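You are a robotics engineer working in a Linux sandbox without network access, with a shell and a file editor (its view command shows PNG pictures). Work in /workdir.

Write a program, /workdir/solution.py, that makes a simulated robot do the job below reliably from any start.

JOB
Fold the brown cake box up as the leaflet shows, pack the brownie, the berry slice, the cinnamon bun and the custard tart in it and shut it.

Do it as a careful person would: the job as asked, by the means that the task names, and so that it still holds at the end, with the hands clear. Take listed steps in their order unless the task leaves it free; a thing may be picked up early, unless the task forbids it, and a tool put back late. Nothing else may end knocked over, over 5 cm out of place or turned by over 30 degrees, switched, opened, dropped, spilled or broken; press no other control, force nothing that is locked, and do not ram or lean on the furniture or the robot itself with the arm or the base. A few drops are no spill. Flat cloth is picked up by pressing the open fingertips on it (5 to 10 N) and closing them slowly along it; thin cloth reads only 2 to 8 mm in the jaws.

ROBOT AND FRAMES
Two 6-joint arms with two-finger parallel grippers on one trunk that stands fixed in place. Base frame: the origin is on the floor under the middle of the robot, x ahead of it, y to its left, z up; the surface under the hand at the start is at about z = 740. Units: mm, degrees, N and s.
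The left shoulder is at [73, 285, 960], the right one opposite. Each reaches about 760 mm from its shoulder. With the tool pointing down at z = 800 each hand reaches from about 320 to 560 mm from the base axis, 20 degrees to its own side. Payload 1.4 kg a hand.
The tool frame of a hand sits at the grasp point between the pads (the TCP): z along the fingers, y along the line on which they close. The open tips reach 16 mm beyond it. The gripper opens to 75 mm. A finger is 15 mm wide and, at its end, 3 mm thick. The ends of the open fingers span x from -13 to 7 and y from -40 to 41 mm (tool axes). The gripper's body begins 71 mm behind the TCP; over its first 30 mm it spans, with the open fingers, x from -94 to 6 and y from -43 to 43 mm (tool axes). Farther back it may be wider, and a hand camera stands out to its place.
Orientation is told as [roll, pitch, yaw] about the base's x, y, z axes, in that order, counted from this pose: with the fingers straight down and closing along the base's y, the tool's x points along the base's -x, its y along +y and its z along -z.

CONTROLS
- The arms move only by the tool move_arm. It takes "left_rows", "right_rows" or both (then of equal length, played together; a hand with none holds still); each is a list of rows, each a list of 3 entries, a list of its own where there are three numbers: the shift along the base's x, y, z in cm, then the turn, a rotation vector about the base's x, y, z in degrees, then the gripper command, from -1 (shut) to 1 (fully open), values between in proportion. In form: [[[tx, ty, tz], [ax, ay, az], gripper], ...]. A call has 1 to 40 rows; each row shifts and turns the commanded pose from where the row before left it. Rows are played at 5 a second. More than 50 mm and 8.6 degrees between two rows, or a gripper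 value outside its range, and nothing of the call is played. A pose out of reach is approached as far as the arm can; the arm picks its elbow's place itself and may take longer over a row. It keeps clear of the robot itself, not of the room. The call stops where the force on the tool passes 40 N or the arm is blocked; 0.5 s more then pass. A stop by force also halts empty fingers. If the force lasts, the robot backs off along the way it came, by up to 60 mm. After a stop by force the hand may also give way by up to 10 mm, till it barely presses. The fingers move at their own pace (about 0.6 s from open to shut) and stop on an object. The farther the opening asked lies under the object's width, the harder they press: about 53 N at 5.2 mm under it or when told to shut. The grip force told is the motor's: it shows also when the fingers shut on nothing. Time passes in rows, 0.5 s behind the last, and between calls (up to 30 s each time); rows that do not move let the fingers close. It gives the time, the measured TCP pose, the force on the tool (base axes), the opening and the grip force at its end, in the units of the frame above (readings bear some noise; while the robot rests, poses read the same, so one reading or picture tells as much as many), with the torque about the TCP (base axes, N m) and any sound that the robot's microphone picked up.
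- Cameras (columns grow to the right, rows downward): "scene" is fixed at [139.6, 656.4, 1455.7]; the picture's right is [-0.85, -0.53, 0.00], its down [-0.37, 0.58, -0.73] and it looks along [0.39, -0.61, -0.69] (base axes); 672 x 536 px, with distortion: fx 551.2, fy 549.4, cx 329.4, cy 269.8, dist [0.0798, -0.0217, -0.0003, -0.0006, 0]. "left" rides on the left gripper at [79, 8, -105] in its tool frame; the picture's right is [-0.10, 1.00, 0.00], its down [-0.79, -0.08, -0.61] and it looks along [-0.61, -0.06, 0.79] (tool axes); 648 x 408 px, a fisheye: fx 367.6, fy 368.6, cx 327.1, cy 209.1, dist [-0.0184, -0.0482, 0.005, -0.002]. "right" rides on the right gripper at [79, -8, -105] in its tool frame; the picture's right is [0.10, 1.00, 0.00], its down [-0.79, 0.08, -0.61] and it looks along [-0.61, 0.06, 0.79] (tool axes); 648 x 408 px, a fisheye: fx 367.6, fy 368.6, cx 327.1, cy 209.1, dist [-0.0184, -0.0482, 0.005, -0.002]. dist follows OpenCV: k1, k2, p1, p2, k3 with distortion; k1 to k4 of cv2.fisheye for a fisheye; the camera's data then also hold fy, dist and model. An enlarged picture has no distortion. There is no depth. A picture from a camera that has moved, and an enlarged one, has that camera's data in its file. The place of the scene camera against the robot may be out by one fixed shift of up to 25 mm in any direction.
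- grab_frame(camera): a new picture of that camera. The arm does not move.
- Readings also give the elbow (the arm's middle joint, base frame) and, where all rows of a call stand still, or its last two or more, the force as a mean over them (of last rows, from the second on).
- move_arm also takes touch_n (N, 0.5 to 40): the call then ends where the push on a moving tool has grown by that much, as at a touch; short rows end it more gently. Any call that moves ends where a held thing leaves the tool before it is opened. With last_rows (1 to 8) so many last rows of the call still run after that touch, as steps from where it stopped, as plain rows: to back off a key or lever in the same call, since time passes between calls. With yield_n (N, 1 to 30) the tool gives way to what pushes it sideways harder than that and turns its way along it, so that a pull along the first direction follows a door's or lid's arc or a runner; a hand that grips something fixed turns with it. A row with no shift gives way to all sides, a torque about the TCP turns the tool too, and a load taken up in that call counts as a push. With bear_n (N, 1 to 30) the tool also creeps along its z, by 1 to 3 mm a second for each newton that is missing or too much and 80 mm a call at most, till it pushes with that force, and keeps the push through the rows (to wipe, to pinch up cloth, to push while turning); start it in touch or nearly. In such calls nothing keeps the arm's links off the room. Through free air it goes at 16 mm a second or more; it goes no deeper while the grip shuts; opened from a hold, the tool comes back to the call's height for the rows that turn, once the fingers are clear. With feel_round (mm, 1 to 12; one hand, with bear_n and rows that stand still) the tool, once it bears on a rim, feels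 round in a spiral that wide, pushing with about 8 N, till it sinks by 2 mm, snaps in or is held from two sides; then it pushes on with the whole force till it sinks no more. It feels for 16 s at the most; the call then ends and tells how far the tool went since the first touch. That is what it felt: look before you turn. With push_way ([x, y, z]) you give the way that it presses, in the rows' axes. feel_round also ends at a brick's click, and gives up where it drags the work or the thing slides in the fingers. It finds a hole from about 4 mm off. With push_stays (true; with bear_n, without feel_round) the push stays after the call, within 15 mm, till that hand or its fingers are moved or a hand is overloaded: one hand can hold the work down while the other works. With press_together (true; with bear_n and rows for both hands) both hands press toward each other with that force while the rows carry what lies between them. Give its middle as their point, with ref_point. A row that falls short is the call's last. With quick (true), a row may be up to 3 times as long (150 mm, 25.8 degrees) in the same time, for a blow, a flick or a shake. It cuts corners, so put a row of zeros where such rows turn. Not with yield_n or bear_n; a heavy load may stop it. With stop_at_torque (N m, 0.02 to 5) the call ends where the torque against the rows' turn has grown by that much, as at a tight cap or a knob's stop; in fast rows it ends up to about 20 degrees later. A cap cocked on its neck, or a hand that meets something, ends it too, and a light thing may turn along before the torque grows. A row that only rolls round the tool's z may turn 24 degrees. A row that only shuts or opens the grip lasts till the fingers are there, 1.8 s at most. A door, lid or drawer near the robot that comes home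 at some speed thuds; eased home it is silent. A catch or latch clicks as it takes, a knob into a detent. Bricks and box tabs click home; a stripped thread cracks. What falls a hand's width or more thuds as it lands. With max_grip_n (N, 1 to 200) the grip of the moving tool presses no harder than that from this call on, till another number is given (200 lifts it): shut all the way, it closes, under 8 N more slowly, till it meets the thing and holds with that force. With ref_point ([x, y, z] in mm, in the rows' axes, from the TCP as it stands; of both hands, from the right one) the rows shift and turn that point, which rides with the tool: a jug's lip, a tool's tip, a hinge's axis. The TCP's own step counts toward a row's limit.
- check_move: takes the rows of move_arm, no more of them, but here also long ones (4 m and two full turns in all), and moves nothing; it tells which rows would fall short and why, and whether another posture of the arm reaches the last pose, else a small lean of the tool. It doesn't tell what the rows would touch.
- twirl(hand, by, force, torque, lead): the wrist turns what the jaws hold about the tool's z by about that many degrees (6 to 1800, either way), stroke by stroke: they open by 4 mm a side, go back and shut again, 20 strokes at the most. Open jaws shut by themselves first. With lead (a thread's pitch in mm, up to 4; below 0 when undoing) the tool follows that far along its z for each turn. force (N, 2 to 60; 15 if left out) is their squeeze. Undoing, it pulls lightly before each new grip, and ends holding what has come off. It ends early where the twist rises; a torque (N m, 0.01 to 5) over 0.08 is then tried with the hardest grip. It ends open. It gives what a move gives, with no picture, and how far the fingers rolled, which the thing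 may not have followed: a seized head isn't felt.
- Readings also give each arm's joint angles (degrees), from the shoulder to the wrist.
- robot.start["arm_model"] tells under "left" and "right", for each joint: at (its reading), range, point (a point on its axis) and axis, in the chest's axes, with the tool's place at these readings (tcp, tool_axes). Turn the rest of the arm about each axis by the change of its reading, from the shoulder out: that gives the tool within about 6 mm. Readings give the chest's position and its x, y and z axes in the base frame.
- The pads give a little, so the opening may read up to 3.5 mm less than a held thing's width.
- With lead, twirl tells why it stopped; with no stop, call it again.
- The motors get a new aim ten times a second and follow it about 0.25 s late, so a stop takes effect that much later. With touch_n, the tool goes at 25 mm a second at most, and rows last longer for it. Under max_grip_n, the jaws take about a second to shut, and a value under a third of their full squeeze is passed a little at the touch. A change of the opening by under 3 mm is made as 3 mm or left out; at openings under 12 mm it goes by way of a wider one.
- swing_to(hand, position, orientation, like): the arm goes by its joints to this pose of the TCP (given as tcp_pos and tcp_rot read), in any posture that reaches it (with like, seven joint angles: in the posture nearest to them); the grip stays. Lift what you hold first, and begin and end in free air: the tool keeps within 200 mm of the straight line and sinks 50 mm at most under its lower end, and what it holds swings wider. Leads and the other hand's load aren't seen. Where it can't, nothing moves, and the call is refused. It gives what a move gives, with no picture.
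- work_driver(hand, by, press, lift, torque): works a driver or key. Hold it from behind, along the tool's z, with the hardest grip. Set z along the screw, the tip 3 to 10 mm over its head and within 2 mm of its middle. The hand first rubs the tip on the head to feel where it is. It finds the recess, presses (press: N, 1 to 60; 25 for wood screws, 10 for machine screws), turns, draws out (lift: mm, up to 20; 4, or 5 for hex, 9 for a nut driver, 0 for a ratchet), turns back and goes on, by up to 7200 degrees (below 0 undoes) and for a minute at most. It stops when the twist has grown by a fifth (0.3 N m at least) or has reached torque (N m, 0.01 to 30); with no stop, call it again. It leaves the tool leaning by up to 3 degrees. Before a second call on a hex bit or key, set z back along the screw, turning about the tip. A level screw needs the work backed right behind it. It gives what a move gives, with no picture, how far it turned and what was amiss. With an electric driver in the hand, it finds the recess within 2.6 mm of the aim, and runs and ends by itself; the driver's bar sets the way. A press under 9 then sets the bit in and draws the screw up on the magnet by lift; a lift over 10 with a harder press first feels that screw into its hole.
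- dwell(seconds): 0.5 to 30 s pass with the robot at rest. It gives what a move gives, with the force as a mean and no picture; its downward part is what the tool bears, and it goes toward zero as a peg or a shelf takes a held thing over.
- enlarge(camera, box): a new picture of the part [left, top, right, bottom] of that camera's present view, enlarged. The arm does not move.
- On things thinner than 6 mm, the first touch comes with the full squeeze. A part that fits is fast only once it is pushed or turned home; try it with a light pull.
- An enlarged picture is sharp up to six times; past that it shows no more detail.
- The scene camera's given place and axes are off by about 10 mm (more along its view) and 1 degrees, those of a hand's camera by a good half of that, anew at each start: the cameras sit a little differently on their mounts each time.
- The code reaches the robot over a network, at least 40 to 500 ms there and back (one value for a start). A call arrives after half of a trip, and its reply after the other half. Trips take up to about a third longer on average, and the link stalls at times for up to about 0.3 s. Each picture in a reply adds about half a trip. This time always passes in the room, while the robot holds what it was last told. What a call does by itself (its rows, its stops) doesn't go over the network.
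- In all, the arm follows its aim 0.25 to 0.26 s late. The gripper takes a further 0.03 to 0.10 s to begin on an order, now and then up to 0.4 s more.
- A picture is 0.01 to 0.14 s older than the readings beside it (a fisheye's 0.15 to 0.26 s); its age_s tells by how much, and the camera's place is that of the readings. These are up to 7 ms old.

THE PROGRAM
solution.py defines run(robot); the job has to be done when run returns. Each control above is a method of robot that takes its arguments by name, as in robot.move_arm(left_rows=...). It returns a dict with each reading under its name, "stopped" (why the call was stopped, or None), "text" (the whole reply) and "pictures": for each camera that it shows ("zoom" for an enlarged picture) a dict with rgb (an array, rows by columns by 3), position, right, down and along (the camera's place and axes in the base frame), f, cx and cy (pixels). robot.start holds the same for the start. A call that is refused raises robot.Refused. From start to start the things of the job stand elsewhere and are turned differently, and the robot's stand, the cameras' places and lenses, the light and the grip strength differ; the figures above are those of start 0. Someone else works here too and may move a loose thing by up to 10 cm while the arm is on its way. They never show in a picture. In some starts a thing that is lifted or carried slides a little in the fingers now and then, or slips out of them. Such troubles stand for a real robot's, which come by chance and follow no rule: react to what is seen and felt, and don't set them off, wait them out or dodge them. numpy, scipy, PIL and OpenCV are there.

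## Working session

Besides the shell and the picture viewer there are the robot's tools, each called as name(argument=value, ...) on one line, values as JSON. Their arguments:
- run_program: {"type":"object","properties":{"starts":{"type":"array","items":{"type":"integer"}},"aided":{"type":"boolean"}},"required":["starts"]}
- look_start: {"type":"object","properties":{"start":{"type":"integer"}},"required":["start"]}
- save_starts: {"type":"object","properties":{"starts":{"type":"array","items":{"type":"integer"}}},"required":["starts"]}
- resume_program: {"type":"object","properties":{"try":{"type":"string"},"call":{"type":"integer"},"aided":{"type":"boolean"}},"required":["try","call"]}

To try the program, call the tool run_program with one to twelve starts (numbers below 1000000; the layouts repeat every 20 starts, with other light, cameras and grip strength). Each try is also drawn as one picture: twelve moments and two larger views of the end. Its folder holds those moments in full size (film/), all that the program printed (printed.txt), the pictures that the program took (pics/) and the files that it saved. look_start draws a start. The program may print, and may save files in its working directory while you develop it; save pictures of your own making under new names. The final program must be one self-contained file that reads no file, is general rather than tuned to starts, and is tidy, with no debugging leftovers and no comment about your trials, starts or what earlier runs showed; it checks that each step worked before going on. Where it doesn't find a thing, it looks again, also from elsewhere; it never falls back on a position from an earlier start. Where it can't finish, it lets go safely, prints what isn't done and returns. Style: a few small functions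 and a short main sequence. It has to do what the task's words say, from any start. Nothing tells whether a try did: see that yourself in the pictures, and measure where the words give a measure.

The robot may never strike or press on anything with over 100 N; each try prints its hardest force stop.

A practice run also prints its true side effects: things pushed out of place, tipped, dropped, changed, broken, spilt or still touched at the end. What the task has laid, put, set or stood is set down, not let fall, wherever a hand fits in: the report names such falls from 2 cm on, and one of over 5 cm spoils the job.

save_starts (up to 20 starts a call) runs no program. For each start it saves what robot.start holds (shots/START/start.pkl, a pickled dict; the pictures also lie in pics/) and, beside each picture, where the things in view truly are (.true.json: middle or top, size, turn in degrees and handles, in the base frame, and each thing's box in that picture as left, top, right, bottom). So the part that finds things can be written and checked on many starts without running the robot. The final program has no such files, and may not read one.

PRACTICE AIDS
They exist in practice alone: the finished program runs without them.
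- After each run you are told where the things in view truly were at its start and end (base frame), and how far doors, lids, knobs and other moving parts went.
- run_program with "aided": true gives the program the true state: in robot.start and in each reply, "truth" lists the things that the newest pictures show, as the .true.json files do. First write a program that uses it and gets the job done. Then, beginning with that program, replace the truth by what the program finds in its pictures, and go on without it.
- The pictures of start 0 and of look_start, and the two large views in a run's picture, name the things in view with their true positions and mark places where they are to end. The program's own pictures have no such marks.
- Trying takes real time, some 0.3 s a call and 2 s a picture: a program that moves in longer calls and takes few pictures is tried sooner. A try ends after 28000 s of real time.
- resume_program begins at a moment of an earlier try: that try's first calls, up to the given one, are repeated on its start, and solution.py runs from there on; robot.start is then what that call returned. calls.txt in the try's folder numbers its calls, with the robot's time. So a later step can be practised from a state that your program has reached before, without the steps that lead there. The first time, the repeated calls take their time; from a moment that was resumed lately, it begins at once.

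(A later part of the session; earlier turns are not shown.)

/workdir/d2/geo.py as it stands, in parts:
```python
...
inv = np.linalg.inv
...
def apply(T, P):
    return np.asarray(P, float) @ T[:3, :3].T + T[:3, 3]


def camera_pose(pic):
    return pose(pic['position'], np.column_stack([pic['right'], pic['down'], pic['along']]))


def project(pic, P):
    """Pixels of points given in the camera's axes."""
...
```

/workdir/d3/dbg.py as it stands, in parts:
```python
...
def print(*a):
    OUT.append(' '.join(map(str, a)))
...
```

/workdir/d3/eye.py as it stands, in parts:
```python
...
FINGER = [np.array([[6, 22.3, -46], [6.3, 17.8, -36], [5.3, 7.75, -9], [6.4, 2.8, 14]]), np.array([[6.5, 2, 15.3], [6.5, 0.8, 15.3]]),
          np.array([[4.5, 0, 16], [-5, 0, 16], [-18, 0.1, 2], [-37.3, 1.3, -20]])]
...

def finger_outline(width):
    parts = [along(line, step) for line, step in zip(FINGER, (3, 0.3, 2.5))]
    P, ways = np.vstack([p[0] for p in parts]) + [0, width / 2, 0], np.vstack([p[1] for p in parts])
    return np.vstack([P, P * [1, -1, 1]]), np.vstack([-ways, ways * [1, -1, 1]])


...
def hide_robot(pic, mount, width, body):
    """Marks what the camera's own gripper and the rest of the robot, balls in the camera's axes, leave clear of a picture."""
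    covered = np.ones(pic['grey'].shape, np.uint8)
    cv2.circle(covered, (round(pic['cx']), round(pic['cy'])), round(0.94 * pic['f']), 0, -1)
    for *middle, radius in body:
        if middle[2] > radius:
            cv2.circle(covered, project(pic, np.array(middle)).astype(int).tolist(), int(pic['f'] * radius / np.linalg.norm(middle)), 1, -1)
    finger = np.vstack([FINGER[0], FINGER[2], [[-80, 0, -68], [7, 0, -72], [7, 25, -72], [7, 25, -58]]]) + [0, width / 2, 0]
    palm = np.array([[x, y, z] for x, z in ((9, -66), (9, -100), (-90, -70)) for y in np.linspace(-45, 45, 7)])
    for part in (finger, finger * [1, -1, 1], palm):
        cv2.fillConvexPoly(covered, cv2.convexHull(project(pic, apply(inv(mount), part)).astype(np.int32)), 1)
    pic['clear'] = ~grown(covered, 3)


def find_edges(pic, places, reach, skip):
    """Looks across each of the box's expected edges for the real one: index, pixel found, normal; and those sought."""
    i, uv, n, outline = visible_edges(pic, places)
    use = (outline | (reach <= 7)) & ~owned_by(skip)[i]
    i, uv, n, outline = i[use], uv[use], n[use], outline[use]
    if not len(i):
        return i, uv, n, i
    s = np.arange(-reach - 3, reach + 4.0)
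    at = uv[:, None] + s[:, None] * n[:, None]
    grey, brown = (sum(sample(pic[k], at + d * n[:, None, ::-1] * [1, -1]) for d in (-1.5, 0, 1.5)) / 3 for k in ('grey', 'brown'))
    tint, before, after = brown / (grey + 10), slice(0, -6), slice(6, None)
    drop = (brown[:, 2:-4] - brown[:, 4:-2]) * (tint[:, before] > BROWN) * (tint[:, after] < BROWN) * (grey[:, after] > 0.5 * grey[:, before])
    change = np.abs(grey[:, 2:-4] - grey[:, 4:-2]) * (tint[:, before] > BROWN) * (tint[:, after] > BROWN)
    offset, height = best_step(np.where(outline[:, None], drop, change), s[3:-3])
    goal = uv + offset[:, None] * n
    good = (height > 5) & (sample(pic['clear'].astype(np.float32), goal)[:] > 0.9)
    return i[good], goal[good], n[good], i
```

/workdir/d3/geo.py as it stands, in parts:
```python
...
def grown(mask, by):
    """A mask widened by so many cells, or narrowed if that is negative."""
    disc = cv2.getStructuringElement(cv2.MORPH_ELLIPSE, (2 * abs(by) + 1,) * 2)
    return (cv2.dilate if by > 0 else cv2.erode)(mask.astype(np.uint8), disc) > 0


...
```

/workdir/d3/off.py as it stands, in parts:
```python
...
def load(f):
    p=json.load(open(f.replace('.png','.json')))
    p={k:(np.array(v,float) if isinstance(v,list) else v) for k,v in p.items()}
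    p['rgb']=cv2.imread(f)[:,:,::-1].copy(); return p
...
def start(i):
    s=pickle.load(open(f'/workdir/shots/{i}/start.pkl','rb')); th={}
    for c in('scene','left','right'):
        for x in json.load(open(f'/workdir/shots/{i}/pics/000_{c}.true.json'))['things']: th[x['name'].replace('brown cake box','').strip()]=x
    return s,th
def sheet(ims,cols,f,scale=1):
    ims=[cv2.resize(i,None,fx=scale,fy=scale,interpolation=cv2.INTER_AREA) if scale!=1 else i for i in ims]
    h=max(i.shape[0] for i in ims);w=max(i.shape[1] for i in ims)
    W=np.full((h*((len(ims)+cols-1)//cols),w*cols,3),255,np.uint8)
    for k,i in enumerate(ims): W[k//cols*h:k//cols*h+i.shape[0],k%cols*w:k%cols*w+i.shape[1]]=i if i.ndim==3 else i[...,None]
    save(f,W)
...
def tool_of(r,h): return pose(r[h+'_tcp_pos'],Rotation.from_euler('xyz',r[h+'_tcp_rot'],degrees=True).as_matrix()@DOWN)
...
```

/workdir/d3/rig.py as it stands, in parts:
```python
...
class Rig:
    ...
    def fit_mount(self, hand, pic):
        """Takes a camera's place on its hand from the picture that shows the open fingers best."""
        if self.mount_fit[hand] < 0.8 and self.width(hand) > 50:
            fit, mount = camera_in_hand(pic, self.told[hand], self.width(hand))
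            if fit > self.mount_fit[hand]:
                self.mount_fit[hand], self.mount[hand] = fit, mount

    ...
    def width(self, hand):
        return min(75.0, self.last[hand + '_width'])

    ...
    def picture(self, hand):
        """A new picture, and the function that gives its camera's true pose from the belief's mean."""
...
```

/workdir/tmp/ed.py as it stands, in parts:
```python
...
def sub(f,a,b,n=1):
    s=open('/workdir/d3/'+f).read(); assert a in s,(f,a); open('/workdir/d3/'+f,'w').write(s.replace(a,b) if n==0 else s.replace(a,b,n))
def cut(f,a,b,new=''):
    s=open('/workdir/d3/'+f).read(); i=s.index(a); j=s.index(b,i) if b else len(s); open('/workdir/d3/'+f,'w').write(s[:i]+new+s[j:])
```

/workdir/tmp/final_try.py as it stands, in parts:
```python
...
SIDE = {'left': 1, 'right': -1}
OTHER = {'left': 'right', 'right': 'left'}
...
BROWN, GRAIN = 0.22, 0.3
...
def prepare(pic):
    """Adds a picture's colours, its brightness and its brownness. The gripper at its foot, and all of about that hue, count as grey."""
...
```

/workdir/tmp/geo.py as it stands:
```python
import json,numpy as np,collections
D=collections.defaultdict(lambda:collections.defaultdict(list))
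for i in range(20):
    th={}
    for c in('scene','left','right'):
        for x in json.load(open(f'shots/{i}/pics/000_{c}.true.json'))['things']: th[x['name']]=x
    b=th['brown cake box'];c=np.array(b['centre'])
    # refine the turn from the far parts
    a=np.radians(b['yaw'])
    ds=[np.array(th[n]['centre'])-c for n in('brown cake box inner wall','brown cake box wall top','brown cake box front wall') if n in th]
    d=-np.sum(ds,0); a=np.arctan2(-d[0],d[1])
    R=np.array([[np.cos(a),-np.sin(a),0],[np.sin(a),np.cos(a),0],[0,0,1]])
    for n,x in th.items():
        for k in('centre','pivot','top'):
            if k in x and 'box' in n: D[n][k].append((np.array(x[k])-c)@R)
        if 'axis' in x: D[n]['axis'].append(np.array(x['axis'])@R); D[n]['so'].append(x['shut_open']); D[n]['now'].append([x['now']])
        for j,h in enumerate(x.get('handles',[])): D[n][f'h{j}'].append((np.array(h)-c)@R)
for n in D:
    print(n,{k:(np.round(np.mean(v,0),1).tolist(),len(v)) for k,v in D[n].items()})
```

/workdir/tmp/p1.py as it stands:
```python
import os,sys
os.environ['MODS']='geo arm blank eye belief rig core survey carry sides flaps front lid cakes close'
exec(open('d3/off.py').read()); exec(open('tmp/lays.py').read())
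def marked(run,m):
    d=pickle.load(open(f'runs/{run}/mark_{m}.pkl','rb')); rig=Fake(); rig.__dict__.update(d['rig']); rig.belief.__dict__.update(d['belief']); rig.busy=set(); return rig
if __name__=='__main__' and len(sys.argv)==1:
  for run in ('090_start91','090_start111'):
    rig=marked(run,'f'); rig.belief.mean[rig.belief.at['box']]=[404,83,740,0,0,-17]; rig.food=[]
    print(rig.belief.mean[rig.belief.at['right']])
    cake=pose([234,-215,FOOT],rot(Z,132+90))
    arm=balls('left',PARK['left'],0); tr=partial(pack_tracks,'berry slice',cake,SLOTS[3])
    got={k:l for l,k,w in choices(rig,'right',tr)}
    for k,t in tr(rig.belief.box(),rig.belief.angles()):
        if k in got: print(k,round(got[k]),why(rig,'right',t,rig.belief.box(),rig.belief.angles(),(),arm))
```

```bash
cd /workdir && cat > tmp/wb1.py <<'E'
exec(open('tmp/p1.py').read().split("if __name__")[0])
import glob
ims=[]
for f in sorted(glob.glob('runs/094_start300/pics/*_left.png'))[-12:]:
    p=prepare(load(f)); rgb=cv2.GaussianBlur(p['rgb'].astype(np.float32),(0,0),0.8)
    hues=(rgb+1)/(rgb.mean(2,keepdims=True)+1)
    tint=p['brown']/(p['grey']+10)
    print(f[-12:],np.median(hues[-25:,220:440],axis=(0,1)),'brown share %.2f'%(tint>BROWN).mean())
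    m=p['rgb'].copy(); m[tint>BROWN]=(255,0,255); cv2.rectangle(m,(220,383),(440,407),(0,255,0),2)
    ims.append(m)
sheet(ims,4,'tmp/a.png',0.5)
E
python3 tmp/wb1.py
```

```text
307_left.png [1.18 1.01 0.81] brown share 0.00
310_left.png [0.98 1.   1.02] brown share 0.27
313_left.png [1.17 1.01 0.81] brown share 0.00
316_left.png [0.98 1.   1.02] brown share 0.27
318_left.png [1.18 1.01 0.81] brown share 0.00
321_left.png [0.98 1.   1.02] brown share 0.27
324_left.png [1.17 1.01 0.81] brown share 0.00
327_left.png [0.98 1.   1.02] brown share 0.27
329_left.png [1.17 1.01 0.81] brown share 0.00
332_left.png [0.98 0.99 1.02] brown share 0.28
335_left.png [1.17 1.01 0.81] brown share 0.00
338_left.png [0.98 1.   1.02] brown share 0.27
```

View /workdir/tmp/a.png

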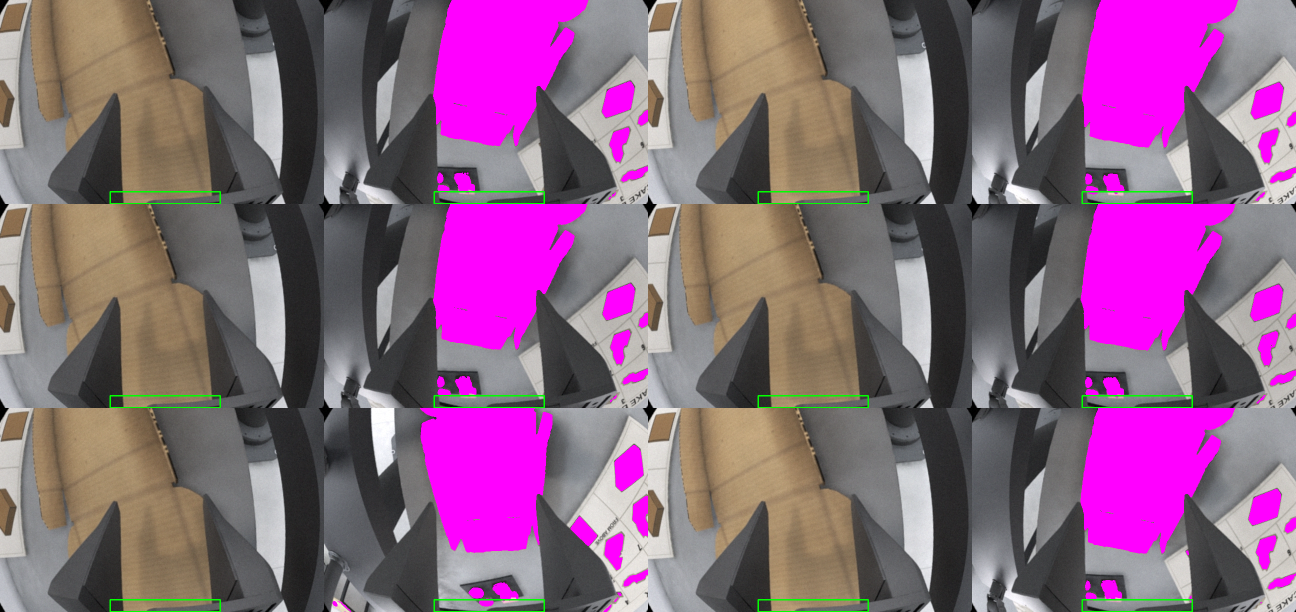

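```bash
cd /workdir && grep -n "prepare(\|hide_robot(" d3/*.py; cat tmp/ed.py; cat runs/094_start300/pics/329_left.json; head -c 600 runs/094_start300/calls.txt; ls runs | tail -45; nproc
```

```text
d3/eye.py:10:def prepare(pic):
d3/eye.py:62:def hide_robot(pic, mount, width, body):
d3/rig.py:24:            self.fit_mount(hand, prepare(robot.start['pictures'][hand]))
d3/rig.py:117:        pic, other = prepare(self.last['pictures'][hand]), OTHER[hand]
d3/rig.py:129:        hide_robot(pic, self.mount[hand], self.width(hand), body)
import re
def sub(f,a,b,n=1):
    s=open('/workdir/d3/'+f).read(); assert a in s,(f,a); open('/workdir/d3/'+f,'w').write(s.replace(a,b) if n==0 else s.replace(a,b,n))
def cut(f,a,b,new=''):
    s=open('/workdir/d3/'+f).read(); i=s.index(a); j=s.index(b,i) if b else len(s); open('/workdir/d3/'+f,'w').write(s[:i]+new+s[j:])
{"position": [227.1, 332.8, 962.3], "right": [-0.9569, 0.127, -0.261], "down": [0.115, 0.9915, 0.061], "along": [0.2666, 0.0285, -0.9634], "f": 367.6, "cx": 327.1, "cy": 209.1, "fy": 368.6, "dist": [-0.0184, -0.0482, 0.005, -0.002], "model": "fisheye", "age_s": 0.242}1 0.4 s grab_frame
2 6.5 s move_arm
3 11.1 s move_arm
4 11.1 s grab_frame
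5 13.7 s move_arm
6 13.8 s grab_frame
7 17.6 s move_arm
8 17.7 s grab_frame
9 22.9 s move_arm
10 27.4 s move_arm
11 27.5 s grab_frame
12 31.5 s move_arm
13 31.6 s grab_frame
14 35.4 s move_arm
15 40.8 s move_arm
16 40.9 s grab_frame
17 43.2 s move_arm
18 44.0 s move_arm
19 44.9 s move_arm
20 45.6 s move_arm
21 47.0 s move_arm
22 48.1 s move_arm
23 49.1 s move_arm
24 50.1 s move_arm
25 51.1 s move_arm
26 52.2 s move_arm
27 53.2 s move_arm
28 54.8 s move_arm
29 56.5 s move_arm
30 56.6 s grab_frame
31 62.1 s move_arm
32 62.089_start75
089_start91
090_start100
090_start110
090_start111
090_start115
090_start116
090_start66
090_start75
090_start76
090_start78
090_start91
091_start120
091_start121
091_start122
091_start123
091_start124
091_start125
091_start128
091_start129
091_start131
091_start134
091_start137
091_start139
092_start120
092_start122
092_start128
092_start134
092_start137
092_start139
092_start146
092_start147
092_start152
092_start153
093_start120
094_start300
094_start301
094_start302
094_start303
094_start304
094_start305
094_start306
094_start307
094_start308
094_start309
2
```

```bash
cd /workdir && cat d3/survey.py d3/sides.py d3/carry.py
```

```text
# ---------------------------------------------------------------- the table

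CELL = 3.0
GRID = np.stack(np.meshgrid(np.arange(100, 860, CELL), np.arange(-520, 640, CELL), [TABLE + 4], indexing='ij'), -1)[:, :, 0]


def top_view(views, grid):
    """The colours at a grid of points, each from the nearest camera that shows it, as shares of the table's colour; else NaN."""
    colours, nearest = np.full(grid.shape, np.nan), np.full(grid.shape[:2], np.inf)
    for pic, camera in views:
        P = apply(inv(camera), grid)
        far, uv = np.linalg.norm(P, axis=2), project(pic, P)
        seen = (sample(np.pad(pic['clear'], 1).astype(np.float32), uv + 1) > 0.99) & (P[..., 2] > 0.6 * far)
        rgb = sample(pic['colour'], uv) + 5
        plain = rgb[seen & (np.ptp(rgb, axis=2) < 0.2 * rgb.mean(2)) & (far < 1.3 * far[seen].min(initial=999) + 20)]
        if len(plain) > 200:
            use = seen & (far < nearest)
            colours[use], nearest[use] = rgb[use] / np.median(plain[plain[:, 1] >= np.percentile(plain[:, 1], 35)], axis=0), far[use]
    return colours


def frame_round(points):
    """The frame and the half sizes of the smallest rectangle round points on the table."""
    middle, size, turn = cv2.minAreaRect(points[:, :2].astype(np.float32))
    return pose([*middle, TABLE], rot(Z, turn)), np.array(size) / 2


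def leaflet_in(P):
    """The leaflet as a solid: it leans back from the straight edge that it shows to the robot."""
    ways = [rot(Z, a) @ X for a in range(-50, 51)]
    way = max(ways, key=lambda way: np.sum(P @ way < np.percentile(P @ way, 1) + 15))
    frame = pose(TABLE * Z + (np.percentile(P @ way, 1) - 5) * way, np.column_stack([way, np.cross(Z, way), Z]))
    x, y, _ = apply(inv(frame), P).T
    return block([0, y[x < 30].min() - 15, -50], [150, y[x < 30].max() + 15, 290], frame @ pose(R=rot(Y, 15)))


def table_edge_in(light, bare, start):
    """The x, toward the robot from start, where the brightness first changes all along y."""
    change = cv2.dilate(np.nan_to_num(np.abs(light[2:] - light[:-2])), np.ones((5, 1), np.uint8))
    counted, x = (bare & grown(np.isfinite(light), -2))[1:-1], GRID[1:-1, 0, 0]
    share = ((change > 0.07) & counted).sum(1) / (counted.sum(1) + 40)
    return x[(x < start) & (share > 0.5)].max(initial=GRID[0, 0, 0]) - 5


def furnish(rig, views):
    """Finds the leaflet, the slate and the table's edge in pictures of the table."""
    colours, box = top_view(views, GRID), rig.belief.box()
    light, warmth = np.log(colours.mean(2)), np.log(colours[..., 0] / colours[..., 2])
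    local = np.dstack([apply(inv(box), GRID)[..., :2], np.ones(light.shape + (2,))])
    blank = np.any([(local @ planes.T).max(2) < 12 for planes, _, _ in SHAPES.values()], axis=0)
    vivid, dark = grown((np.ptp(colours, axis=2) > 0.3 * colours.max(2)) & ~blank, -2), (light < -0.45) & ~blank
    slates = [p for p in patches(grown(grown(dark | grown(vivid, 3), -4), 4)) if 1500 < p.sum() < 7000 and (p & dark).sum() > 0.3 * p.sum()]
    if not slates:
        raise Trouble('the slate is not found')
    slate = max(slates, key=lambda p: (p & vivid).sum())
    rig.slate, half = frame_round(GRID[slate])
    rig.food = [block([*-half, 0], [*half, 9], rig.slate), block([*(12 - half), 0], [*(half - 12), 35], rig.slate)]
    paper = grown(grown((light + 4 * warmth > 0.22) & ~blank & ~grown(slate, 5) & (GRID[..., 0] > box[0, 3]), -5), 5)
    paper = max(patches(paper), key=lambda p: (p & vivid).sum(), default=paper)
    if paper.sum() > 500:
        rig.leaflet = [leaflet_in(GRID[paper])]
    rig.table_edge = table_edge_in(light, ~blank & ~grown(slate, 3), box[0, 3] - 40)
    return colours, slate, paper  # DEBUG


def table_views(rig):
    """Goes over the table with the hand cameras; gives each picture with its camera's pose, and whether it showed the box."""
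    for hand, x, y, turn in (('left', 370, 260, -90), ('left', 370, 450, -90), ('left', 370, 80, -90), ('right', 370, -80, -75), ('right', 400, -280, 0)):
        if hand not in rig.busy:
            park(rig, OTHER[hand])
            travel(rig, hand, ik(hand, pose([x, y, TABLE + 225], rot(Z, turn) @ DOWN)), 75)
            found = rig.look(hand, shifted=0, spans=(0, 130) if rig.belief.spread('box')[0] < 50 else (250,))
            yield rig.view, found


def survey(rig):
    rig.look('left', spans=(250,))
    views, found = zip(*table_views(rig))
    if not any(found):
        raise Trouble('the box is not found')
    furnish(rig, views)
    print('edge', rig.table_edge, 'slate', untwist(rig.slate)[[0, 1, 5]], len(rig.leaflet), found, bstr(rig.belief))  # DEBUG


def view_tracks(middle, bearing, box, angles):
    """Looks down past the fingertips at a point of the box; from higher up, the hand has to slant away from its shoulder."""
    at = apply(box, [0, middle, 0])
    axis = np.cross(unit([at[0] - 60, at[1] - 300, 0]), Z)
    for (height, slant), turn in product(((215, 0), (185, 0), (250, 0), (250, 10), (250, 16)), (0, 20, -20, 40, -40)):
        way = box[:3, :3] @ rot(Z, bearing + turn) @ X
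        yield (turn, height, slant), [[(hinge(at, axis, slant) @ tool_pose(at + height * (Z - 0.49 * way), -Z, -way), 75)]]


def glance(rig, tracks, enough, shifted):
    """Looks at the box with the left hand's camera from the end of one of these tracks. False if it is not seen."""
    room, key, _ = roomiest(choices(rig, 'left', tracks), other_arm(rig, 'left'), enough)
    with suppress(Trouble):
        if room > 0:
            go_to(rig, 'left', tracks, key)
            return rig.look('left', shifted)
    return False


def inspect(rig):
    """Looks down on the box, from one side after another, till its place and its creases are known."""
    belief, seen = rig.belief, False
    on_lid = set(belief.unsure()) & set(family('back')) or belief.angles()['lid'] > 15
    for view in ((130, 0), (130, 50), (100, -50)) if on_lid else ((0, -90), (0, 0), (0, 70)):
        seen = glance(rig, partial(view_tracks, *view), 55 if on_lid else 30, 0 if seen else 10) or seen
        for crease, angle in belief.angles().items():
            belief.loosen(crease, 8 * (angle > 10 and not seen))
        if seen and not belief.unsure():
            break
    if not seen:
        belief.loosen('box', [60, 60, 0, 0, 0, 15])
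        if not any(found for _, found in table_views(rig)):
            raise Trouble('the box is lost')
    compare(belief)  # DEBUG


def past(rig, crease, angle):
    """The test that a crease is known to be folded this far, but for some slack."""
    return lambda slack=0: rig.belief.angles()[crease] > angle - slack and rig.belief.spread(crease)[0] < 5 + slack


def until(rig, task, done, step, tries=5):
    """Tries a step, and looks at the box after each try, till it is done. After the last few tries a little less will do."""
    for attempt in range(tries + 1):
        if done(2 * max(0, attempt + 4 - tries)):
            return
        if attempt == tries:
            raise Trouble(f'could not {task}')
        try:
            step(attempt)
        except Trouble as trouble:
            print(f'Another try to {task}: {trouble}.')
            let_go(rig)
        with suppress(Trouble):
            inspect(rig)


# ---------------------------------------------------------------- the side walls

BITE = [[(-30, 85, 75, 0)], [(-18, 3, 75, -2), (-18, 3, 55, 42), (-55, 3, 75, 0), (-55, 3, 30, 42)]]


def side_tracks(rig, s):
    return stances(rig, 'left', ('side', s), (0, -35, 35), (10, 20, 0), BITE)


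def behind(angle, r, off=4):
    """The point, in a crease's frame, that lies off the middle of a wall at that angle, on its outer side."""
    c, s = np.cos(np.radians(angle)), np.sin(np.radians(angle))
    return r * c + off * s, 1.5 + r * s - off * c


def nip(hand, width, tilts, push, grip):
    """A small step in which the hand closes and tilts about its inner fingertip, which keeps bearing on the floor."""
    opening, at = max(width, hand.width() - 6), hand.tip(-1, 6)
    hand.go(*[hand.stop(*at, (hand.width() + opening) / 2 + 6, tilt, force=(-push / 5, -push), opening=opening) for tilt in tilts], max_grip_n=grip)
    TRACE.append('%.0f' % tang(hand.crease))  # DEBUG


def bend(hand, inside, push, steep):
    """Takes the wall by its edge, then, once it can be closed on, by its outer face."""
    for tilts in (range(0, 19, 3), (21, 24, 27), (31, 34), (37, 40), *[(40,)] * 3)[:7 if steep else 3]:
        if hand.width() > 1.1 * inside:
            nip(hand, inside, tilts, push, 12)
    reach, start = -hand.tip()[0], hand.tilt()
    if steep and hand.width() < 1.1 * inside + 12 and reach > 25:
        for angle in (116, 124, 131, 138):
            x, z = np.subtract(behind(angle, 0.66 * reach, 1.5), (-reach, 4))
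            if np.hypot(x, z) < hand.width() - 2:
                tilt = np.degrees(np.arctan2(z, x))
                nip(hand, np.hypot(x, z), np.linspace(start, tilt, int(abs(tilt - start) / 3) + 2)[1:], push, 28)
                start = tilt


def bite(rig, s, attempt):
    """One fingertip holds the floor down; the other pad takes a side wall, and the hand tilts and closes."""
    belief, name, tracks = rig.belief, ('side', s), side_tracks(rig, s)
    make_room(rig, [tracks], family(name))
    key = choose(rig, 'left', tracks, family(name))
    approach(rig, 'left', tracks, key)
    hand, angle = Stance(rig, 'left', belief.box(), name, *key), belief.angles()[name]
    inside, push = min(55, 68 - 51 * np.cos(np.radians(angle - 4))), 22 if angle < 28 else 17
    level = (-2.3, -3.3, -1.3)[attempt % 3] if angle < 4 else 0
    T = hand.pose(37.5 - inside, 3 + 0.65 * level, 75, level, 0)
    follow(rig, 'left', [(above(T, 75), 75), (above(T, 8), 75)], step=15, max_grip_n=200)
    rig.settle('left', above(T, 8), 1.5)
    rig.go('left', T, step=4)
    press(rig, 'left', T, -push * Z, hand.corner(0 if angle < 4 else -1, 75), deepest=10)
    TRACE[:] = ['  bite %.0f:' % angle]  # DEBUG
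    for _ in range(2 * (angle < 4)):  # lets the hand settle on both fingertips
        TRACE.append('(%.1f)' % hand.tilt())  # DEBUG
        hand.go(hand.stop(*hand.tip(0), 75, hand.tilt(), 0, (0, -push)))
        TRACE.append('(%.1f %.0fN)' % (hand.tilt(), hand.push()[1]))  # DEBUG
    belief.expect(name, min(angle + 15, 85), 18)
    rig.grip('left', 60, max_grip_n=12, wait=3)
    bend(hand, inside, push, angle > 28)
    print(*TRACE)  # DEBUG
    at, tilt, widths = hand.tip(-1, 6), hand.tilt(), [*np.arange(hand.width(), 75, 8), 75, 75]
    hand.go(*[hand.stop(*at, width + 6, tilt, force=(0, -5), opening=lag) for width, lag in zip(widths[1:], widths)],
            hand.stop(at[0], 45, 81, tilt, opening=75), hand.stop(*BITE[0][0]), step=20, max_grip_n=200)


TRACE = []  # DEBUG


def crease_tracks(most, box, angles):
    """Pinches the far side wall and lays it well over the floor."""
    for lean, c in product((0, 15, -15, 30), (-1, 1)):
        turn = [(box @ folded({('side', 1): a})['side', 1] @ tool_pose([108, 0, 1.5], rot(Z, lean) @ -X, c * Y), 0) for a in np.linspace(97, most, 9)]
        T = turn[0][0]
        yield (lean, c), ([(back(T, 60), 75), (T, 75)], turn, turn[::-1], [(T, 40), (back(T, 60), 40)])


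def crease_far_side(rig, attempt):
    tracks = partial(crease_tracks, 153)
    make_room(rig, [tracks], family(('side', 1)))
    roll_flap(rig, ('side', 1), tracks, 22)


def raise_sides(rig):
    until(rig, 'raise the right side wall', past(rig, ('side', 1), 66), partial(bite, rig, 1), 18)
    until(rig, 'crease the right side wall', past(rig, ('side', 1), 86.5), partial(crease_far_side, rig))
    until(rig, 'raise the left side wall', past(rig, ('side', -1), 71), partial(bite, rig, -1), 18)


# ---------------------------------------------------------------- shifting the box

HOME = (395, 190, 0)


def tipped(box, grasp, most):
    """The part in which a hand tips the box forward, over its front crease."""
    return [(above(box, min(2, a / 5)) @ hinge([0, -91.5, 0], X, a) @ grasp, 0) for a in np.linspace(0, most, 12 if most else 1)]


def carry_tracks(goal, tip, box, angles):
    for lean, s, v, c in product((20, 30, 10, 0) if tip else (0, 20, -20), (-1, 1), (-35,) if tip else (25, -25), (-1, 1)):
        if angles['side', s] > 55:
            grasp = folded({('side', s): min(88, angles['side', s])})['side', s] @ tool_pose([s * 110, v, 1.5], rot(Z, s * lean) @ (-s * X), c * Y)
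            yield (lean, s, v, c), ([(back(box @ grasp, 70), 60), (box @ grasp, 60)], [(B @ grasp, 0) for B in between(box, goal, 8)],
                                    tipped(goal, grasp, tip), [(goal @ grasp, 40), (back(goal @ grasp, 70), 40)])


def pinch(rig, hand, force=200):
    """Shuts a hand on card."""
    rig.grip(hand, 0, max_grip_n=force, wait=3 if force > 100 else 10)
    if rig.width(hand) < 1.2:
        raise Trouble(f'the {hand} hand missed the card')


def slide(rig, hand, goal):
    """Slides the box, which that hand holds, to a new place, or as near as the arm can. Gives the hand's pose in the box's frame."""
    belief, now = rig.belief, rig.belief.box()
    grasp, far = inv(now) @ rig.tool(hand), np.linalg.norm(untwist(inv(now) @ goal))
    if not rig.play({hand: [(rig.aim(hand, B @ grasp, -1.5 * Z), 0) for B in between(now, goal, 8)]}, step=15, turn=3, wait=1):
        got = rig.tool(hand) @ inv(grasp)
        goal = pose([*got[:2, 3], goal[2, 3]], rot(Z, untwist(got)[5]))
    belief.mean[belief.at['box']] = untwist(goal)
    belief.loosen('box', np.array([1, 1, 0, 0, 0, 0.4]) * min(8, far / 4))
    if rig.last['stopped']:
        raise Trouble(f'the {hand} hand ran into something')
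    return grasp


def carry(rig, goal, tip=0):
    """The left hand slides the box to a place by a side wall, and there tips it forward by that much."""
    tracks = partial(carry_tracks, goal, tip)
    come, *_, leave = approach(rig, 'left', tracks, choose(rig, 'left', tracks, PANELS))
    follow(rig, 'left', come, step=20)
    pinch(rig, 'left')
    grasp = slide(rig, 'left', goal)
    arc, leave = tipped(rig.belief.box(), grasp, tip), [(rig.belief.box() @ inv(goal) @ T, width) for T, width in leave]
    if tip:
        rig.belief.expect('front', 0.4 * tip, 10)
        follow(rig, 'left', arc + arc[::-1], step=15, turn=5)
    rig.grip('left', 40, wait=2)
    follow(rig, 'left', leave, step=20)


def room_for(rig, hand, steps, moving, box=None):
    """The room that a hand has for all of these steps' tracks."""
    arm = balls(OTHER[hand], PARK[OTHER[hand]], 0)
    return min(roomiest(choices(rig, hand, tracks, moving, box), arm)[0] for tracks in steps)


def drag_tracks(goal, box, angles):
    for turn in range(0, 360, 45):
        grasp = tool_pose([0, 20, CARD], -Z, rot(Z, turn) @ X)
        yield (turn,), ([(above(box @ grasp, 110), 60), (box @ grasp, 60)], [(B @ grasp, 60) for B in between(box, goal, 8)], [(above(goal @ grasp, 80), 60)])


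def drag(rig, goal):
    """The left hand presses on the floor of the box and slides it to a place."""
    tracks = partial(drag_tracks, goal)
    come, way, leave = approach(rig, 'left', tracks, choose(rig, 'left', tracks, PANELS))
    follow(rig, 'left', [(above(come[-1][0], 5), 60)], step=20)
    press(rig, 'left', come[-1][0], -16 * Z)
    rig.belief.mean[rig.belief.at['box']] = untwist(goal)
    rig.belief.loosen('box', [25, 25, 0, 0, 0, 6])
    for T, width in way[1:]:
        follow(rig, 'left', [(at_height(T, rig.tool('left')[2, 3]), width)], 6 * unit((T - way[0][0])[:3, 3]) - 16 * Z, step=10)
    follow(rig, 'left', leave, step=20)


def make_room(rig, steps, moving, usual=HOME):
    """Brings the box to where the left hand has room for these steps, unless it has that here."""
    belief, work = rig.belief, partial(room_for, rig, 'left', steps, moving)

    def worth(box):
        return min(work(box), standing_room(rig, box, belief.angles()) + 15, 115 - np.linalg.norm(box[:2, 3] - usual[:2]))

    if worth(belief.box()) < 15:
        move, goal = carry, best_place(rig, usual, work)
        if room_for(rig, 'left', [partial(carry_tracks, goal, 0)], PANELS) < 5:
            move, goal = drag, best_place(rig, (*usual[:2], untwist(belief.box())[5]), work, turn=0)
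        if worth(goal) > worth(belief.box()) + 4:
            move(rig, goal)
            inspect(rig)
```

```bash
cd /workdir && cat > tmp/wb2.py <<'E'
import glob,cv2,numpy as np
np.set_printoptions(precision=3,suppress=True,linewidth=170)
for run in sorted(glob.glob('runs/09[1-4]_*')):
  for cam in ('left','right'):
    fs=sorted(glob.glob(f'{run}/pics/*_{cam}.png'),key=lambda f:int(f.split('/')[-1].split('_')[0]))
    if not fs: continue
    H=[]
    for f in fs:
        rgb=cv2.GaussianBlur(cv2.imread(f)[-40:,:,::-1].astype(np.float32),(0,0),0.8)
        hues=(rgb+1)/(rgb.mean(2,keepdims=True)+1)
        H.append(np.median(hues[-25:,220:440],axis=(0,1)))
    H=np.array(H); m=np.median(H,0); d=np.abs(H-m).max(1)
    print(run[5:],cam,len(fs),m,'first',H[0],'>0.02:',(d>0.02).sum(),'>0.05:',(d>0.05).sum(),'>0.1:',(d>0.1).sum())
E
python3 tmp/wb2.py
```

```text
091_start120 left 85 [1.075 0.994 0.929] first [1.075 0.994 0.93 ] >0.02: 20 >0.05: 0 >0.1: 0
091_start120 right 34 [1.05  0.995 0.952] first [1.033 0.991 0.977] >0.02: 15 >0.05: 2 >0.1: 0
091_start121 left 67 [1.013 0.997 0.989] first [1.01  0.997 0.993] >0.02: 10 >0.05: 1 >0.1: 0
091_start121 right 22 [1.019 1.005 0.975] first [1.017 1.006 0.978] >0.02: 1 >0.05: 0 >0.1: 0
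091_start122 left 73 [1.03  0.994 0.976] first [1.03  0.994 0.976] >0.02: 1 >0.05: 0 >0.1: 0
091_start122 right 25 [0.952 1.008 1.041] first [0.951 1.008 1.042] >0.02: 0 >0.05: 0 >0.1: 0
091_start123 left 85 [0.959 1.    1.041] first [0.977 1.002 1.02 ] >0.02: 6 >0.05: 0 >0.1: 0
091_start123 right 34 [0.981 1.002 1.018] first [0.971 0.999 1.029] >0.02: 1 >0.05: 0 >0.1: 0
091_start124 left 74 [1.064 1.013 0.923] first [1.058 1.012 0.928] >0.02: 8 >0.05: 2 >0.1: 0
091_start124 right 33 [1.049 1.007 0.945] first [1.045 1.004 0.948] >0.02: 9 >0.05: 0 >0.1: 0
091_start125 left 80 [1.01  1.021 0.968] first [1.038 1.026 0.935] >0.02: 24 >0.05: 5 >0.1: 0
091_start125 right 24 [0.987 1.019 0.995] first [0.983 1.019 0.997] >0.02: 2 >0.05: 0 >0.1: 0
091_start128 left 72 [1.039 0.988 0.972] first [1.029 0.987 0.985] >0.02: 13 >0.05: 1 >0.1: 0
091_start128 right 25 [0.998 0.994 1.008] first [0.992 0.993 1.015] >0.02: 2 >0.05: 0 >0.1: 0
091_start129 left 83 [0.97  1.003 1.027] first [0.962 1.001 1.037] >0.02: 6 >0.05: 1 >0.1: 0
091_start129 right 24 [0.998 1.001 1.   ] first [0.99  0.999 1.011] >0.02: 3 >0.05: 0 >0.1: 0
091_start131 left 74 [1.019 1.01  0.972] first [1.019 1.01  0.971] >0.02: 6 >0.05: 0 >0.1: 0
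091_start131 right 23 [0.982 1.005 1.013] first [0.982 1.005 1.013] >0.02: 1 >0.05: 0 >0.1: 0
091_start134 left 68 [1.071 0.999 0.93 ] first [1.077 1.002 0.922] >0.02: 5 >0.05: 1 >0.1: 0
091_start134 right 79 [1.067 0.996 0.937] first [1.063 0.996 0.939] >0.02: 0 >0.05: 0 >0.1: 0
091_start137 left 54 [0.961 1.01  1.03 ] first [0.953 1.011 1.035] >0.02: 2 >0.05: 0 >0.1: 0
091_start137 right 11 [0.971 1.006 1.023] first [0.97  1.004 1.026] >0.02: 1 >0.05: 0 >0.1: 0
091_start139 left 74 [1.037 1.01  0.953] first [1.039 1.012 0.95 ] >0.02: 2 >0.05: 1 >0.1: 0
091_start139 right 22 [1.035 1.007 0.958] first [1.035 1.006 0.958] >0.02: 2 >0.05: 0 >0.1: 0
092_start120 left 73 [1.078 0.994 0.925] first [1.075 0.994 0.93 ] >0.02: 11 >0.05: 0 >0.1: 0
092_start120 right 75 [1.04  0.996 0.967] first [1.033 0.991 0.977] >0.02: 28 >0.05: 9 >0.1: 0
092_start122 left 69 [1.03  0.994 0.976] first [1.03  0.994 0.976] >0.02: 1 >0.05: 0 >0.1: 0
092_start122 right 22 [0.952 1.008 1.041] first [0.951 1.008 1.042] >0.02: 0 >0.05: 0 >0.1: 0
092_start128 left 79 [1.038 0.988 0.973] first [1.029 0.987 0.985] >0.02: 15 >0.05: 1 >0.1: 0
092_start128 right 22 [0.996 0.994 1.011] first [0.992 0.993 1.015] >0.02: 2 >0.05: 0 >0.1: 0
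092_start134 left 82 [1.071 0.999 0.929] first [1.077 1.002 0.922] >0.02: 6 >0.05: 0 >0.1: 0
092_start134 right 25 [1.063 0.996 0.939] first [1.063 0.996 0.939] >0.02: 2 >0.05: 0 >0.1: 0
092_start137 left 79 [0.96  1.011 1.029] first [0.953 1.011 1.035] >0.02: 9 >0.05: 0 >0.1: 0
092_start137 right 22 [0.975 1.006 1.019] first [0.97  1.004 1.026] >0.02: 4 >0.05: 0 >0.1: 0
092_start139 left 75 [1.034 1.01  0.956] first [1.039 1.012 0.95 ] >0.02: 3 >0.05: 1 >0.1: 0
092_start139 right 25 [1.034 1.007 0.959] first [1.035 1.006 0.958] >0.02: 3 >0.05: 0 >0.1: 0
092_start146 left 75 [1.02  1.013 0.967] first [1.022 1.015 0.963] >0.02: 6 >0.05: 1 >0.1: 0
092_start146 right 26 [0.966 1.013 1.021] first [0.964 1.01  1.027] >0.02: 5 >0.05: 0 >0.1: 0
092_start147 left 80 [1.06  1.016 0.925] first [1.048 1.019 0.934] >0.02: 12 >0.05: 1 >0.1: 0
092_start147 right 22 [1.079 1.008 0.911] first [1.064 1.01  0.926] >0.02: 4 >0.05: 1 >0.1: 0
092_start152 left 99 [1.074 0.991 0.934] first [1.07  0.993 0.937] >0.02: 16 >0.05: 1 >0.1: 0
092_start152 right 28 [1.042 0.988 0.97 ] first [1.036 0.987 0.976] >0.02: 2 >0.05: 0 >0.1: 0
092_start153 left 75 [1.037 1.002 0.962] first [1.029 1.003 0.968] >0.02: 11 >0.05: 1 >0.1: 0
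092_start153 right 28 [1.02  0.989 0.99 ] first [1.019 0.989 0.992] >0.02: 0 >0.05: 0 >0.1: 0
093_start120 left 3 [1.076 0.994 0.929] first [1.076 0.998 0.924] >0.02: 0 >0.05: 0 >0.1: 0
093_start120 right 18 [1.052 0.996 0.948] first [1.027 0.995 0.978] >0.02: 5 >0.05: 0 >0.1: 0
094_start300 left 55 [0.983 0.995 1.023] first [0.99  0.995 1.017] >0.02: 10 >0.05: 7 >0.1: 7
094_start300 right 3 [1.002 1.001 0.998] first [1.    1.001 0.999] >0.02: 0 >0.05: 0 >0.1: 0
094_start301 left 71 [1.01  0.999 0.991] first [1.008 0.999 0.994] >0.02: 7 >0.05: 1 >0.1: 0
094_start301 right 22 [1.016 0.988 0.995] first [1.013 0.988 1.   ] >0.02: 0 >0.05: 0 >0.1: 0
094_start302 left 72 [1.064 1.013 0.923] first [1.065 1.015 0.922] >0.02: 10 >0.05: 1 >0.1: 0
094_start302 right 25 [1.049 1.015 0.935] first [1.049 1.011 0.935] >0.02: 5 >0.05: 1 >0.1: 0
094_start303 left 69 [0.956 1.006 1.037] first [0.958 1.008 1.035] >0.02: 2 >0.05: 0 >0.1: 0
094_start303 right 22 [1.009 1.012 0.979] first [1.001 1.008 0.99 ] >0.02: 2 >0.05: 1 >0.1: 0
094_start304 left 68 [1.066 1.004 0.93 ] first [1.064 1.004 0.932] >0.02: 11 >0.05: 1 >0.1: 0
094_start304 right 26 [1.027 1.015 0.957] first [1.025 1.013 0.959] >0.02: 2 >0.05: 0 >0.1: 0
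094_start305 left 77 [1.052 1.019 0.929] first [1.049 1.021 0.931] >0.02: 11 >0.05: 1 >0.1: 0
094_start305 right 22 [1.053 0.989 0.96 ] first [1.048 0.989 0.964] >0.02: 2 >0.05: 1 >0.1: 0
094_start306 left 76 [1.018 0.987 0.995] first [1.017 0.988 0.996] >0.02: 10 >0.05: 0 >0.1: 0
094_start306 right 24 [0.999 0.998 1.002] first [0.998 0.999 1.004] >0.02: 1 >0.05: 0 >0.1: 0
094_start307 left 72 [1.031 1.003 0.967] first [1.031 1.003 0.966] >0.02: 13 >0.05: 1 >0.1: 0
094_start307 right 22 [0.995 1.008 0.996] first [0.991 1.006 1.002] >0.02: 0 >0.05: 0 >0.1: 0
094_start308 left 74 [1.013 1.    0.987] first [1.017 1.006 0.978] >0.02: 6 >0.05: 0 >0.1: 0
094_start308 right 25 [1.031 0.997 0.97 ] first [1.025 0.997 0.979] >0.02: 1 >0.05: 0 >0.1: 0
094_start309 left 72 [1.042 1.018 0.94 ] first [1.036 1.019 0.945] >0.02: 10 >0.05: 1 >0.1: 0
094_start309 right 30 [1.067 1.017 0.914] first [1.061 1.017 0.921] >0.02: 2 >0.05: 0 >0.1: 0
```

```bash
cd /workdir && mkdir -p tmp/d3_v1 && cp d3/*.py tmp/d3_v1/ && python3 - <<'E'
exec(open('tmp/ed.py').read())
cut('eye.py','def prepare(pic):','def finger_outline','''def gripper_in(pic, mount, width):
    """Marks where a camera's own gripper lies in its picture."""
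    covered = np.zeros(pic['rgb'].shape[:2], np.uint8)
    finger = np.vstack([FINGER[0], FINGER[2], [[-80, 0, -68], [7, 0, -72], [7, 25, -72], [7, 25, -58]]]) + [0, width / 2, 0]
    palm = np.array([[x, y, z] for x, z in ((9, -66), (9, -100), (-90, -70)) for y in np.linspace(-45, 45, 7)])
    for part in (finger, finger * [1, -1, 1], palm):
        cv2.fillConvexPoly(covered, cv2.convexHull(project(pic, apply(inv(mount), part)).astype(np.int32)), 1)
    return covered > 0


def prepare(pic, mount, width):
    """Adds a picture's colours, its brightness and its brownness. The gripper, and all of about its hue, count as grey."""
    rgb = cv2.GaussianBlur(pic['rgb'].astype(np.float32), (0, 0), 0.8)
    hues = (rgb + 1) / (rgb.mean(2, keepdims=True) + 1)
    plain = (np.abs(hues - np.median(hues[gripper_in(pic, mount, width)], axis=0)).max(2) < 0.07) & (rgb.max(2) < 245) & (rgb.min(2) > 15)
    rgb = np.where(rgb < 250, np.minimum(rgb / np.median(hues[plain][::9], axis=0), 255), rgb)
    pic['colour'], pic['grey'], pic['brown'] = rgb, rgb.mean(2), rgb[..., 0] - rgb[..., 2]
    return pic


''')
cut('eye.py','''    finger = np.vstack([FINGER[0], FINGER[2], [[-80, 0, -68], [7, 0, -72], [7, 25, -72], [7, 25, -58]]]) + [0, width / 2, 0]
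    palm = np.array([[x, y, z] for x, z in ((9, -66), (9, -100), (-90, -70)) for y in np.linspace(-45, 45, 7)])
    for part in (finger, finger * [1, -1, 1], palm):
        cv2.fillConvexPoly(covered, cv2.convexHull(project(pic, apply(inv(mount), part)).astype(np.int32)), 1)
    pic['clear']''','def find_edges','''    pic['clear'] = ~grown(covered | gripper_in(pic, mount, width), 3)


''')
sub('rig.py',"self.fit_mount(hand, prepare(robot.start['pictures'][hand]))","self.fit_mount(hand, prepare(robot.start['pictures'][hand], self.mount[hand], self.width(hand)))")
sub('rig.py',"pic, other = prepare(self.last['pictures'][hand]), OTHER[hand]","pic, other = prepare(self.last['pictures'][hand], self.mount[hand], self.width(hand)), OTHER[hand]")
E
sed -n 1,30p d3/eye.py; grep -n "def hide_robot" -A12 d3/eye.py; grep -n "def grown" -A6 d3/geo.py
cat > tmp/wb3.py <<'E'
exec(open('tmp/p1.py').read().split("if __name__")[0])
import glob
np.set_printoptions(precision=3,suppress=True,linewidth=170)
s,_=start(0)
told={h:inv(tool_of(s,h))@camera_pose(s['pictures'][h]) for h in SIDE}
for run in sorted(glob.glob('runs/094_*')+glob.glob('runs/092_start12*')+glob.glob('runs/091_start125')):
  for cam in ('left','right'):
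    fs=sorted(glob.glob(f'{run}/pics/*_{cam}.png'),key=lambda f:int(f.split('/')[-1].split('_')[0]))
    masks=None; H=[];O=[];N=[]
    for f in fs:
        p=load(f)
        if masks is None: masks=[gripper_in(p,told[cam],w) for w in (0,20,40,60,75)]
        rgb=cv2.GaussianBlur(p['rgb'].astype(np.float32),(0,0),0.8); hues=(rgb+1)/(rgb.mean(2,keepdims=True)+1); g=rgb.mean(2)
        m=min(masks,key=lambda m:g[m].mean())
        ok=(rgb.max(2) < 245) & (rgb.min(2) > 15)
        ref=lambda h:np.median(hues[(np.abs(hues-h).max(2)<0.07)&ok][::9],axis=0)
        H.append(np.median(hues[m],axis=0)); N.append(ref(H[-1])); O.append(ref(np.median(hues[-25:,220:440],axis=(0,1))))
    out=''
    for name,A in (('finger',H),('new',N),('old',O)):
        A=np.array(A); d=np.abs(A-np.median(A,0)).max(1); out+=f' | {name} {np.median(A,0)} max {d.max():.3f}'
    print(run[5:],cam,len(fs),out,flush=True)
E
python3 tmp/wb3.py
```

```text
# ---------------------------------------------------------------- seeing

BROWN, GRAIN = 0.22, 0.3
FINGER = [np.array([[6, 22.3, -46], [6.3, 17.8, -36], [5.3, 7.75, -9], [6.4, 2.8, 14]]), np.array([[6.5, 2, 15.3], [6.5, 0.8, 15.3]]),
          np.array([[4.5, 0, 16], [-5, 0, 16], [-18, 0.1, 2], [-37.3, 1.3, -20]])]


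def gripper_in(pic, mount, width):
    """Marks where a camera's own gripper lies in its picture."""
    covered = np.zeros(pic['rgb'].shape[:2], np.uint8)
    finger = np.vstack([FINGER[0], FINGER[2], [[-80, 0, -68], [7, 0, -72], [7, 25, -72], [7, 25, -58]]]) + [0, width / 2, 0]
    palm = np.array([[x, y, z] for x, z in ((9, -66), (9, -100), (-90, -70)) for y in np.linspace(-45, 45, 7)])
    for part in (finger, finger * [1, -1, 1], palm):
        cv2.fillConvexPoly(covered, cv2.convexHull(project(pic, apply(inv(mount), part)).astype(np.int32)), 1)
    return covered > 0


def prepare(pic, mount, width):
    """Adds a picture's colours, its brightness and its brownness. The gripper, and all of about its hue, count as grey."""
    rgb = cv2.GaussianBlur(pic['rgb'].astype(np.float32), (0, 0), 0.8)
    hues = (rgb + 1) / (rgb.mean(2, keepdims=True) + 1)
    plain = (np.abs(hues - np.median(hues[gripper_in(pic, mount, width)], axis=0)).max(2) < 0.07) & (rgb.max(2) < 245) & (rgb.min(2) > 15)
    rgb = np.where(rgb < 250, np.minimum(rgb / np.median(hues[plain][::9], axis=0), 255), rgb)
    pic['colour'], pic['grey'], pic['brown'] = rgb, rgb.mean(2), rgb[..., 0] - rgb[..., 2]
    return pic


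def finger_outline(width):
72:def hide_robot(pic, mount, width, body):
73-    """Marks what the camera's own gripper and the rest of the robot, balls in the camera's axes, leave clear of a picture."""
74-    covered = np.ones(pic['grey'].shape, np.uint8)
75-    cv2.circle(covered, (round(pic['cx']), round(pic['cy'])), round(0.94 * pic['f']), 0, -1)
76-    for *middle, radius in body:
77-        if middle[2] > radius:
78-            cv2.circle(covered, project(pic, np.array(middle)).astype(int).tolist(), int(pic['f'] * radius / np.linalg.norm(middle)), 1, -1)
79-    pic['clear'] = ~grown(covered | gripper_in(pic, mount, width), 3)
80-
81-
82-def find_edges(pic, places, reach, skip):
83-    """Looks across each of the box's expected edges for the real one: index, pixel found, normal; and those sought."""
84-    i, uv, n, outline = visible_edges(pic, places)
101:def grown(mask, by):
102-    """A mask widened by so many cells, or narrowed if that is negative."""
103-    disc = cv2.getStructuringElement(cv2.MORPH_ELLIPSE, (2 * abs(by) + 1,) * 2)
104-    return (cv2.dilate if by > 0 else cv2.erode)(mask.astype(np.uint8), disc) > 0
105-
106-
107-def patches(mask):
091_start125 left 80  | finger [1.02  1.021 0.958] max 0.052 | new [1.01  1.021 0.969] max 0.022 | old [1.01  1.021 0.969] max 0.023
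091_start125 right 24  | finger [0.991 1.017 0.992] max 0.034 | new [0.984 1.017 0.999] max 0.006 | old [0.985 1.017 0.999] max 0.006
092_start120 left 73  | finger [1.083 0.994 0.921] max 0.032 | new [1.069 0.994 0.936] max 0.022 | old [1.069 0.994 0.936] max 0.035
092_start120 right 75  | finger [1.055 0.994 0.951] max 0.040 | new [1.037 0.994 0.968] max 0.023 | old [1.04  0.994 0.966] max 0.028
092_start122 left 69  | finger [1.032 0.994 0.974] max 0.021 | new [1.025 0.995 0.98 ] max 0.008 | old [1.025 0.995 0.98 ] max 0.008
092_start122 right 22  | finger [0.956 1.008 1.037] max 0.007 | new [0.95  1.007 1.043] max 0.007 | old [0.95  1.007 1.043] max 0.007
092_start128 left 79  | finger [1.037 0.989 0.974] max 0.026 | new [1.023 0.989 0.987] max 0.012 | old [1.023 0.989 0.987] max 0.030
092_start128 right 22  | finger [1.003 0.996 1.   ] max 0.020 | new [0.997 0.997 1.005] max 0.008 | old [0.997 0.997 1.005] max 0.007
094_start300 left 55  | finger [0.992 0.995 1.014] max 0.027 | new [0.987 0.994 1.019] max 0.011 | old [0.987 0.995 1.019] max 0.247
094_start300 right 3  | finger [0.997 1.001 1.003] max 0.009 | new [0.995 1.002 1.004] max 0.002 | old [0.995 1.002 1.004] max 0.002
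094_start301 left 71  | finger [1.013 0.999 0.988] max 0.034 | new [1.01  0.999 0.992] max 0.012 | old [1.01  0.999 0.991] max 0.012
094_start301 right 22  | finger [1.019 0.988 0.993] max 0.010 | new [1.01  0.989 1.001] max 0.008 | old [1.01  0.989 1.001] max 0.008
094_start302 left 72  | finger [1.07  1.013 0.917] max 0.026 | new [1.061 1.013 0.926] max 0.018 | old [1.061 1.013 0.927] max 0.018
094_start302 right 25  | finger [1.054 1.015 0.93 ] max 0.014 | new [1.037 1.014 0.949] max 0.012 | old [1.036 1.015 0.949] max 0.016
094_start303 left 69  | finger [0.958 1.007 1.034] max 0.027 | new [0.956 1.007 1.038] max 0.026 | old [0.956 1.007 1.038] max 0.025
094_start303 right 22  | finger [1.01  1.011 0.981] max 0.012 | new [1.001 1.009 0.991] max 0.009 | old [1.001 1.009 0.99 ] max 0.009
094_start304 left 68  | finger [1.072 1.003 0.924] max 0.030 | new [1.061 1.004 0.933] max 0.021 | old [1.061 1.004 0.933] max 0.043
094_start304 right 26  | finger [1.032 1.014 0.953] max 0.032 | new [1.023 1.014 0.962] max 0.009 | old [1.023 1.014 0.962] max 0.010
094_start305 left 77  | finger [1.052 1.018 0.93 ] max 0.020 | new [1.044 1.017 0.94 ] max 0.015 | old [1.044 1.017 0.94 ] max 0.082
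094_start305 right 22  | finger [1.052 0.989 0.959] max 0.008 | new [1.038 0.99  0.972] max 0.008 | old [1.039 0.99  0.972] max 0.044
094_start306 left 76  | finger [1.021 0.987 0.991] max 0.034 | new [1.017 0.99  0.995] max 0.037 | old [1.017 0.99  0.995] max 0.037
094_start306 right 24  | finger [1.005 0.999 0.998] max 0.016 | new [0.992 0.998 1.01 ] max 0.003 | old [0.992 0.998 1.01 ] max 0.003
094_start307 left 72  | finger [1.033 1.003 0.964] max 0.025 | new [1.026 1.003 0.972] max 0.023 | old [1.026 1.003 0.971] max 0.023
094_start307 right 22  | finger [0.998 1.008 0.994] max 0.008 | new [0.989 1.007 1.005] max 0.008 | old [0.989 1.007 1.005] max 0.008
094_start308 left 74  | finger [1.014 1.    0.984] max 0.018 | new [1.013 1.001 0.985] max 0.010 | old [1.013 1.001 0.985] max 0.010
094_start308 right 25  | finger [1.03  0.996 0.973] max 0.017 | new [1.017 0.996 0.987] max 0.013 | old [1.017 0.996 0.987] max 0.011
094_start309 left 72  | finger [1.037 1.015 0.946] max 0.017 | new [1.033 1.015 0.951] max 0.017 | old [1.034 1.015 0.951] max 0.039
094_start309 right 30  | finger [1.064 1.015 0.92 ] max 0.016 | new [1.048 1.013 0.939] max 0.013 | old [1.048 1.014 0.939] max 0.010
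```

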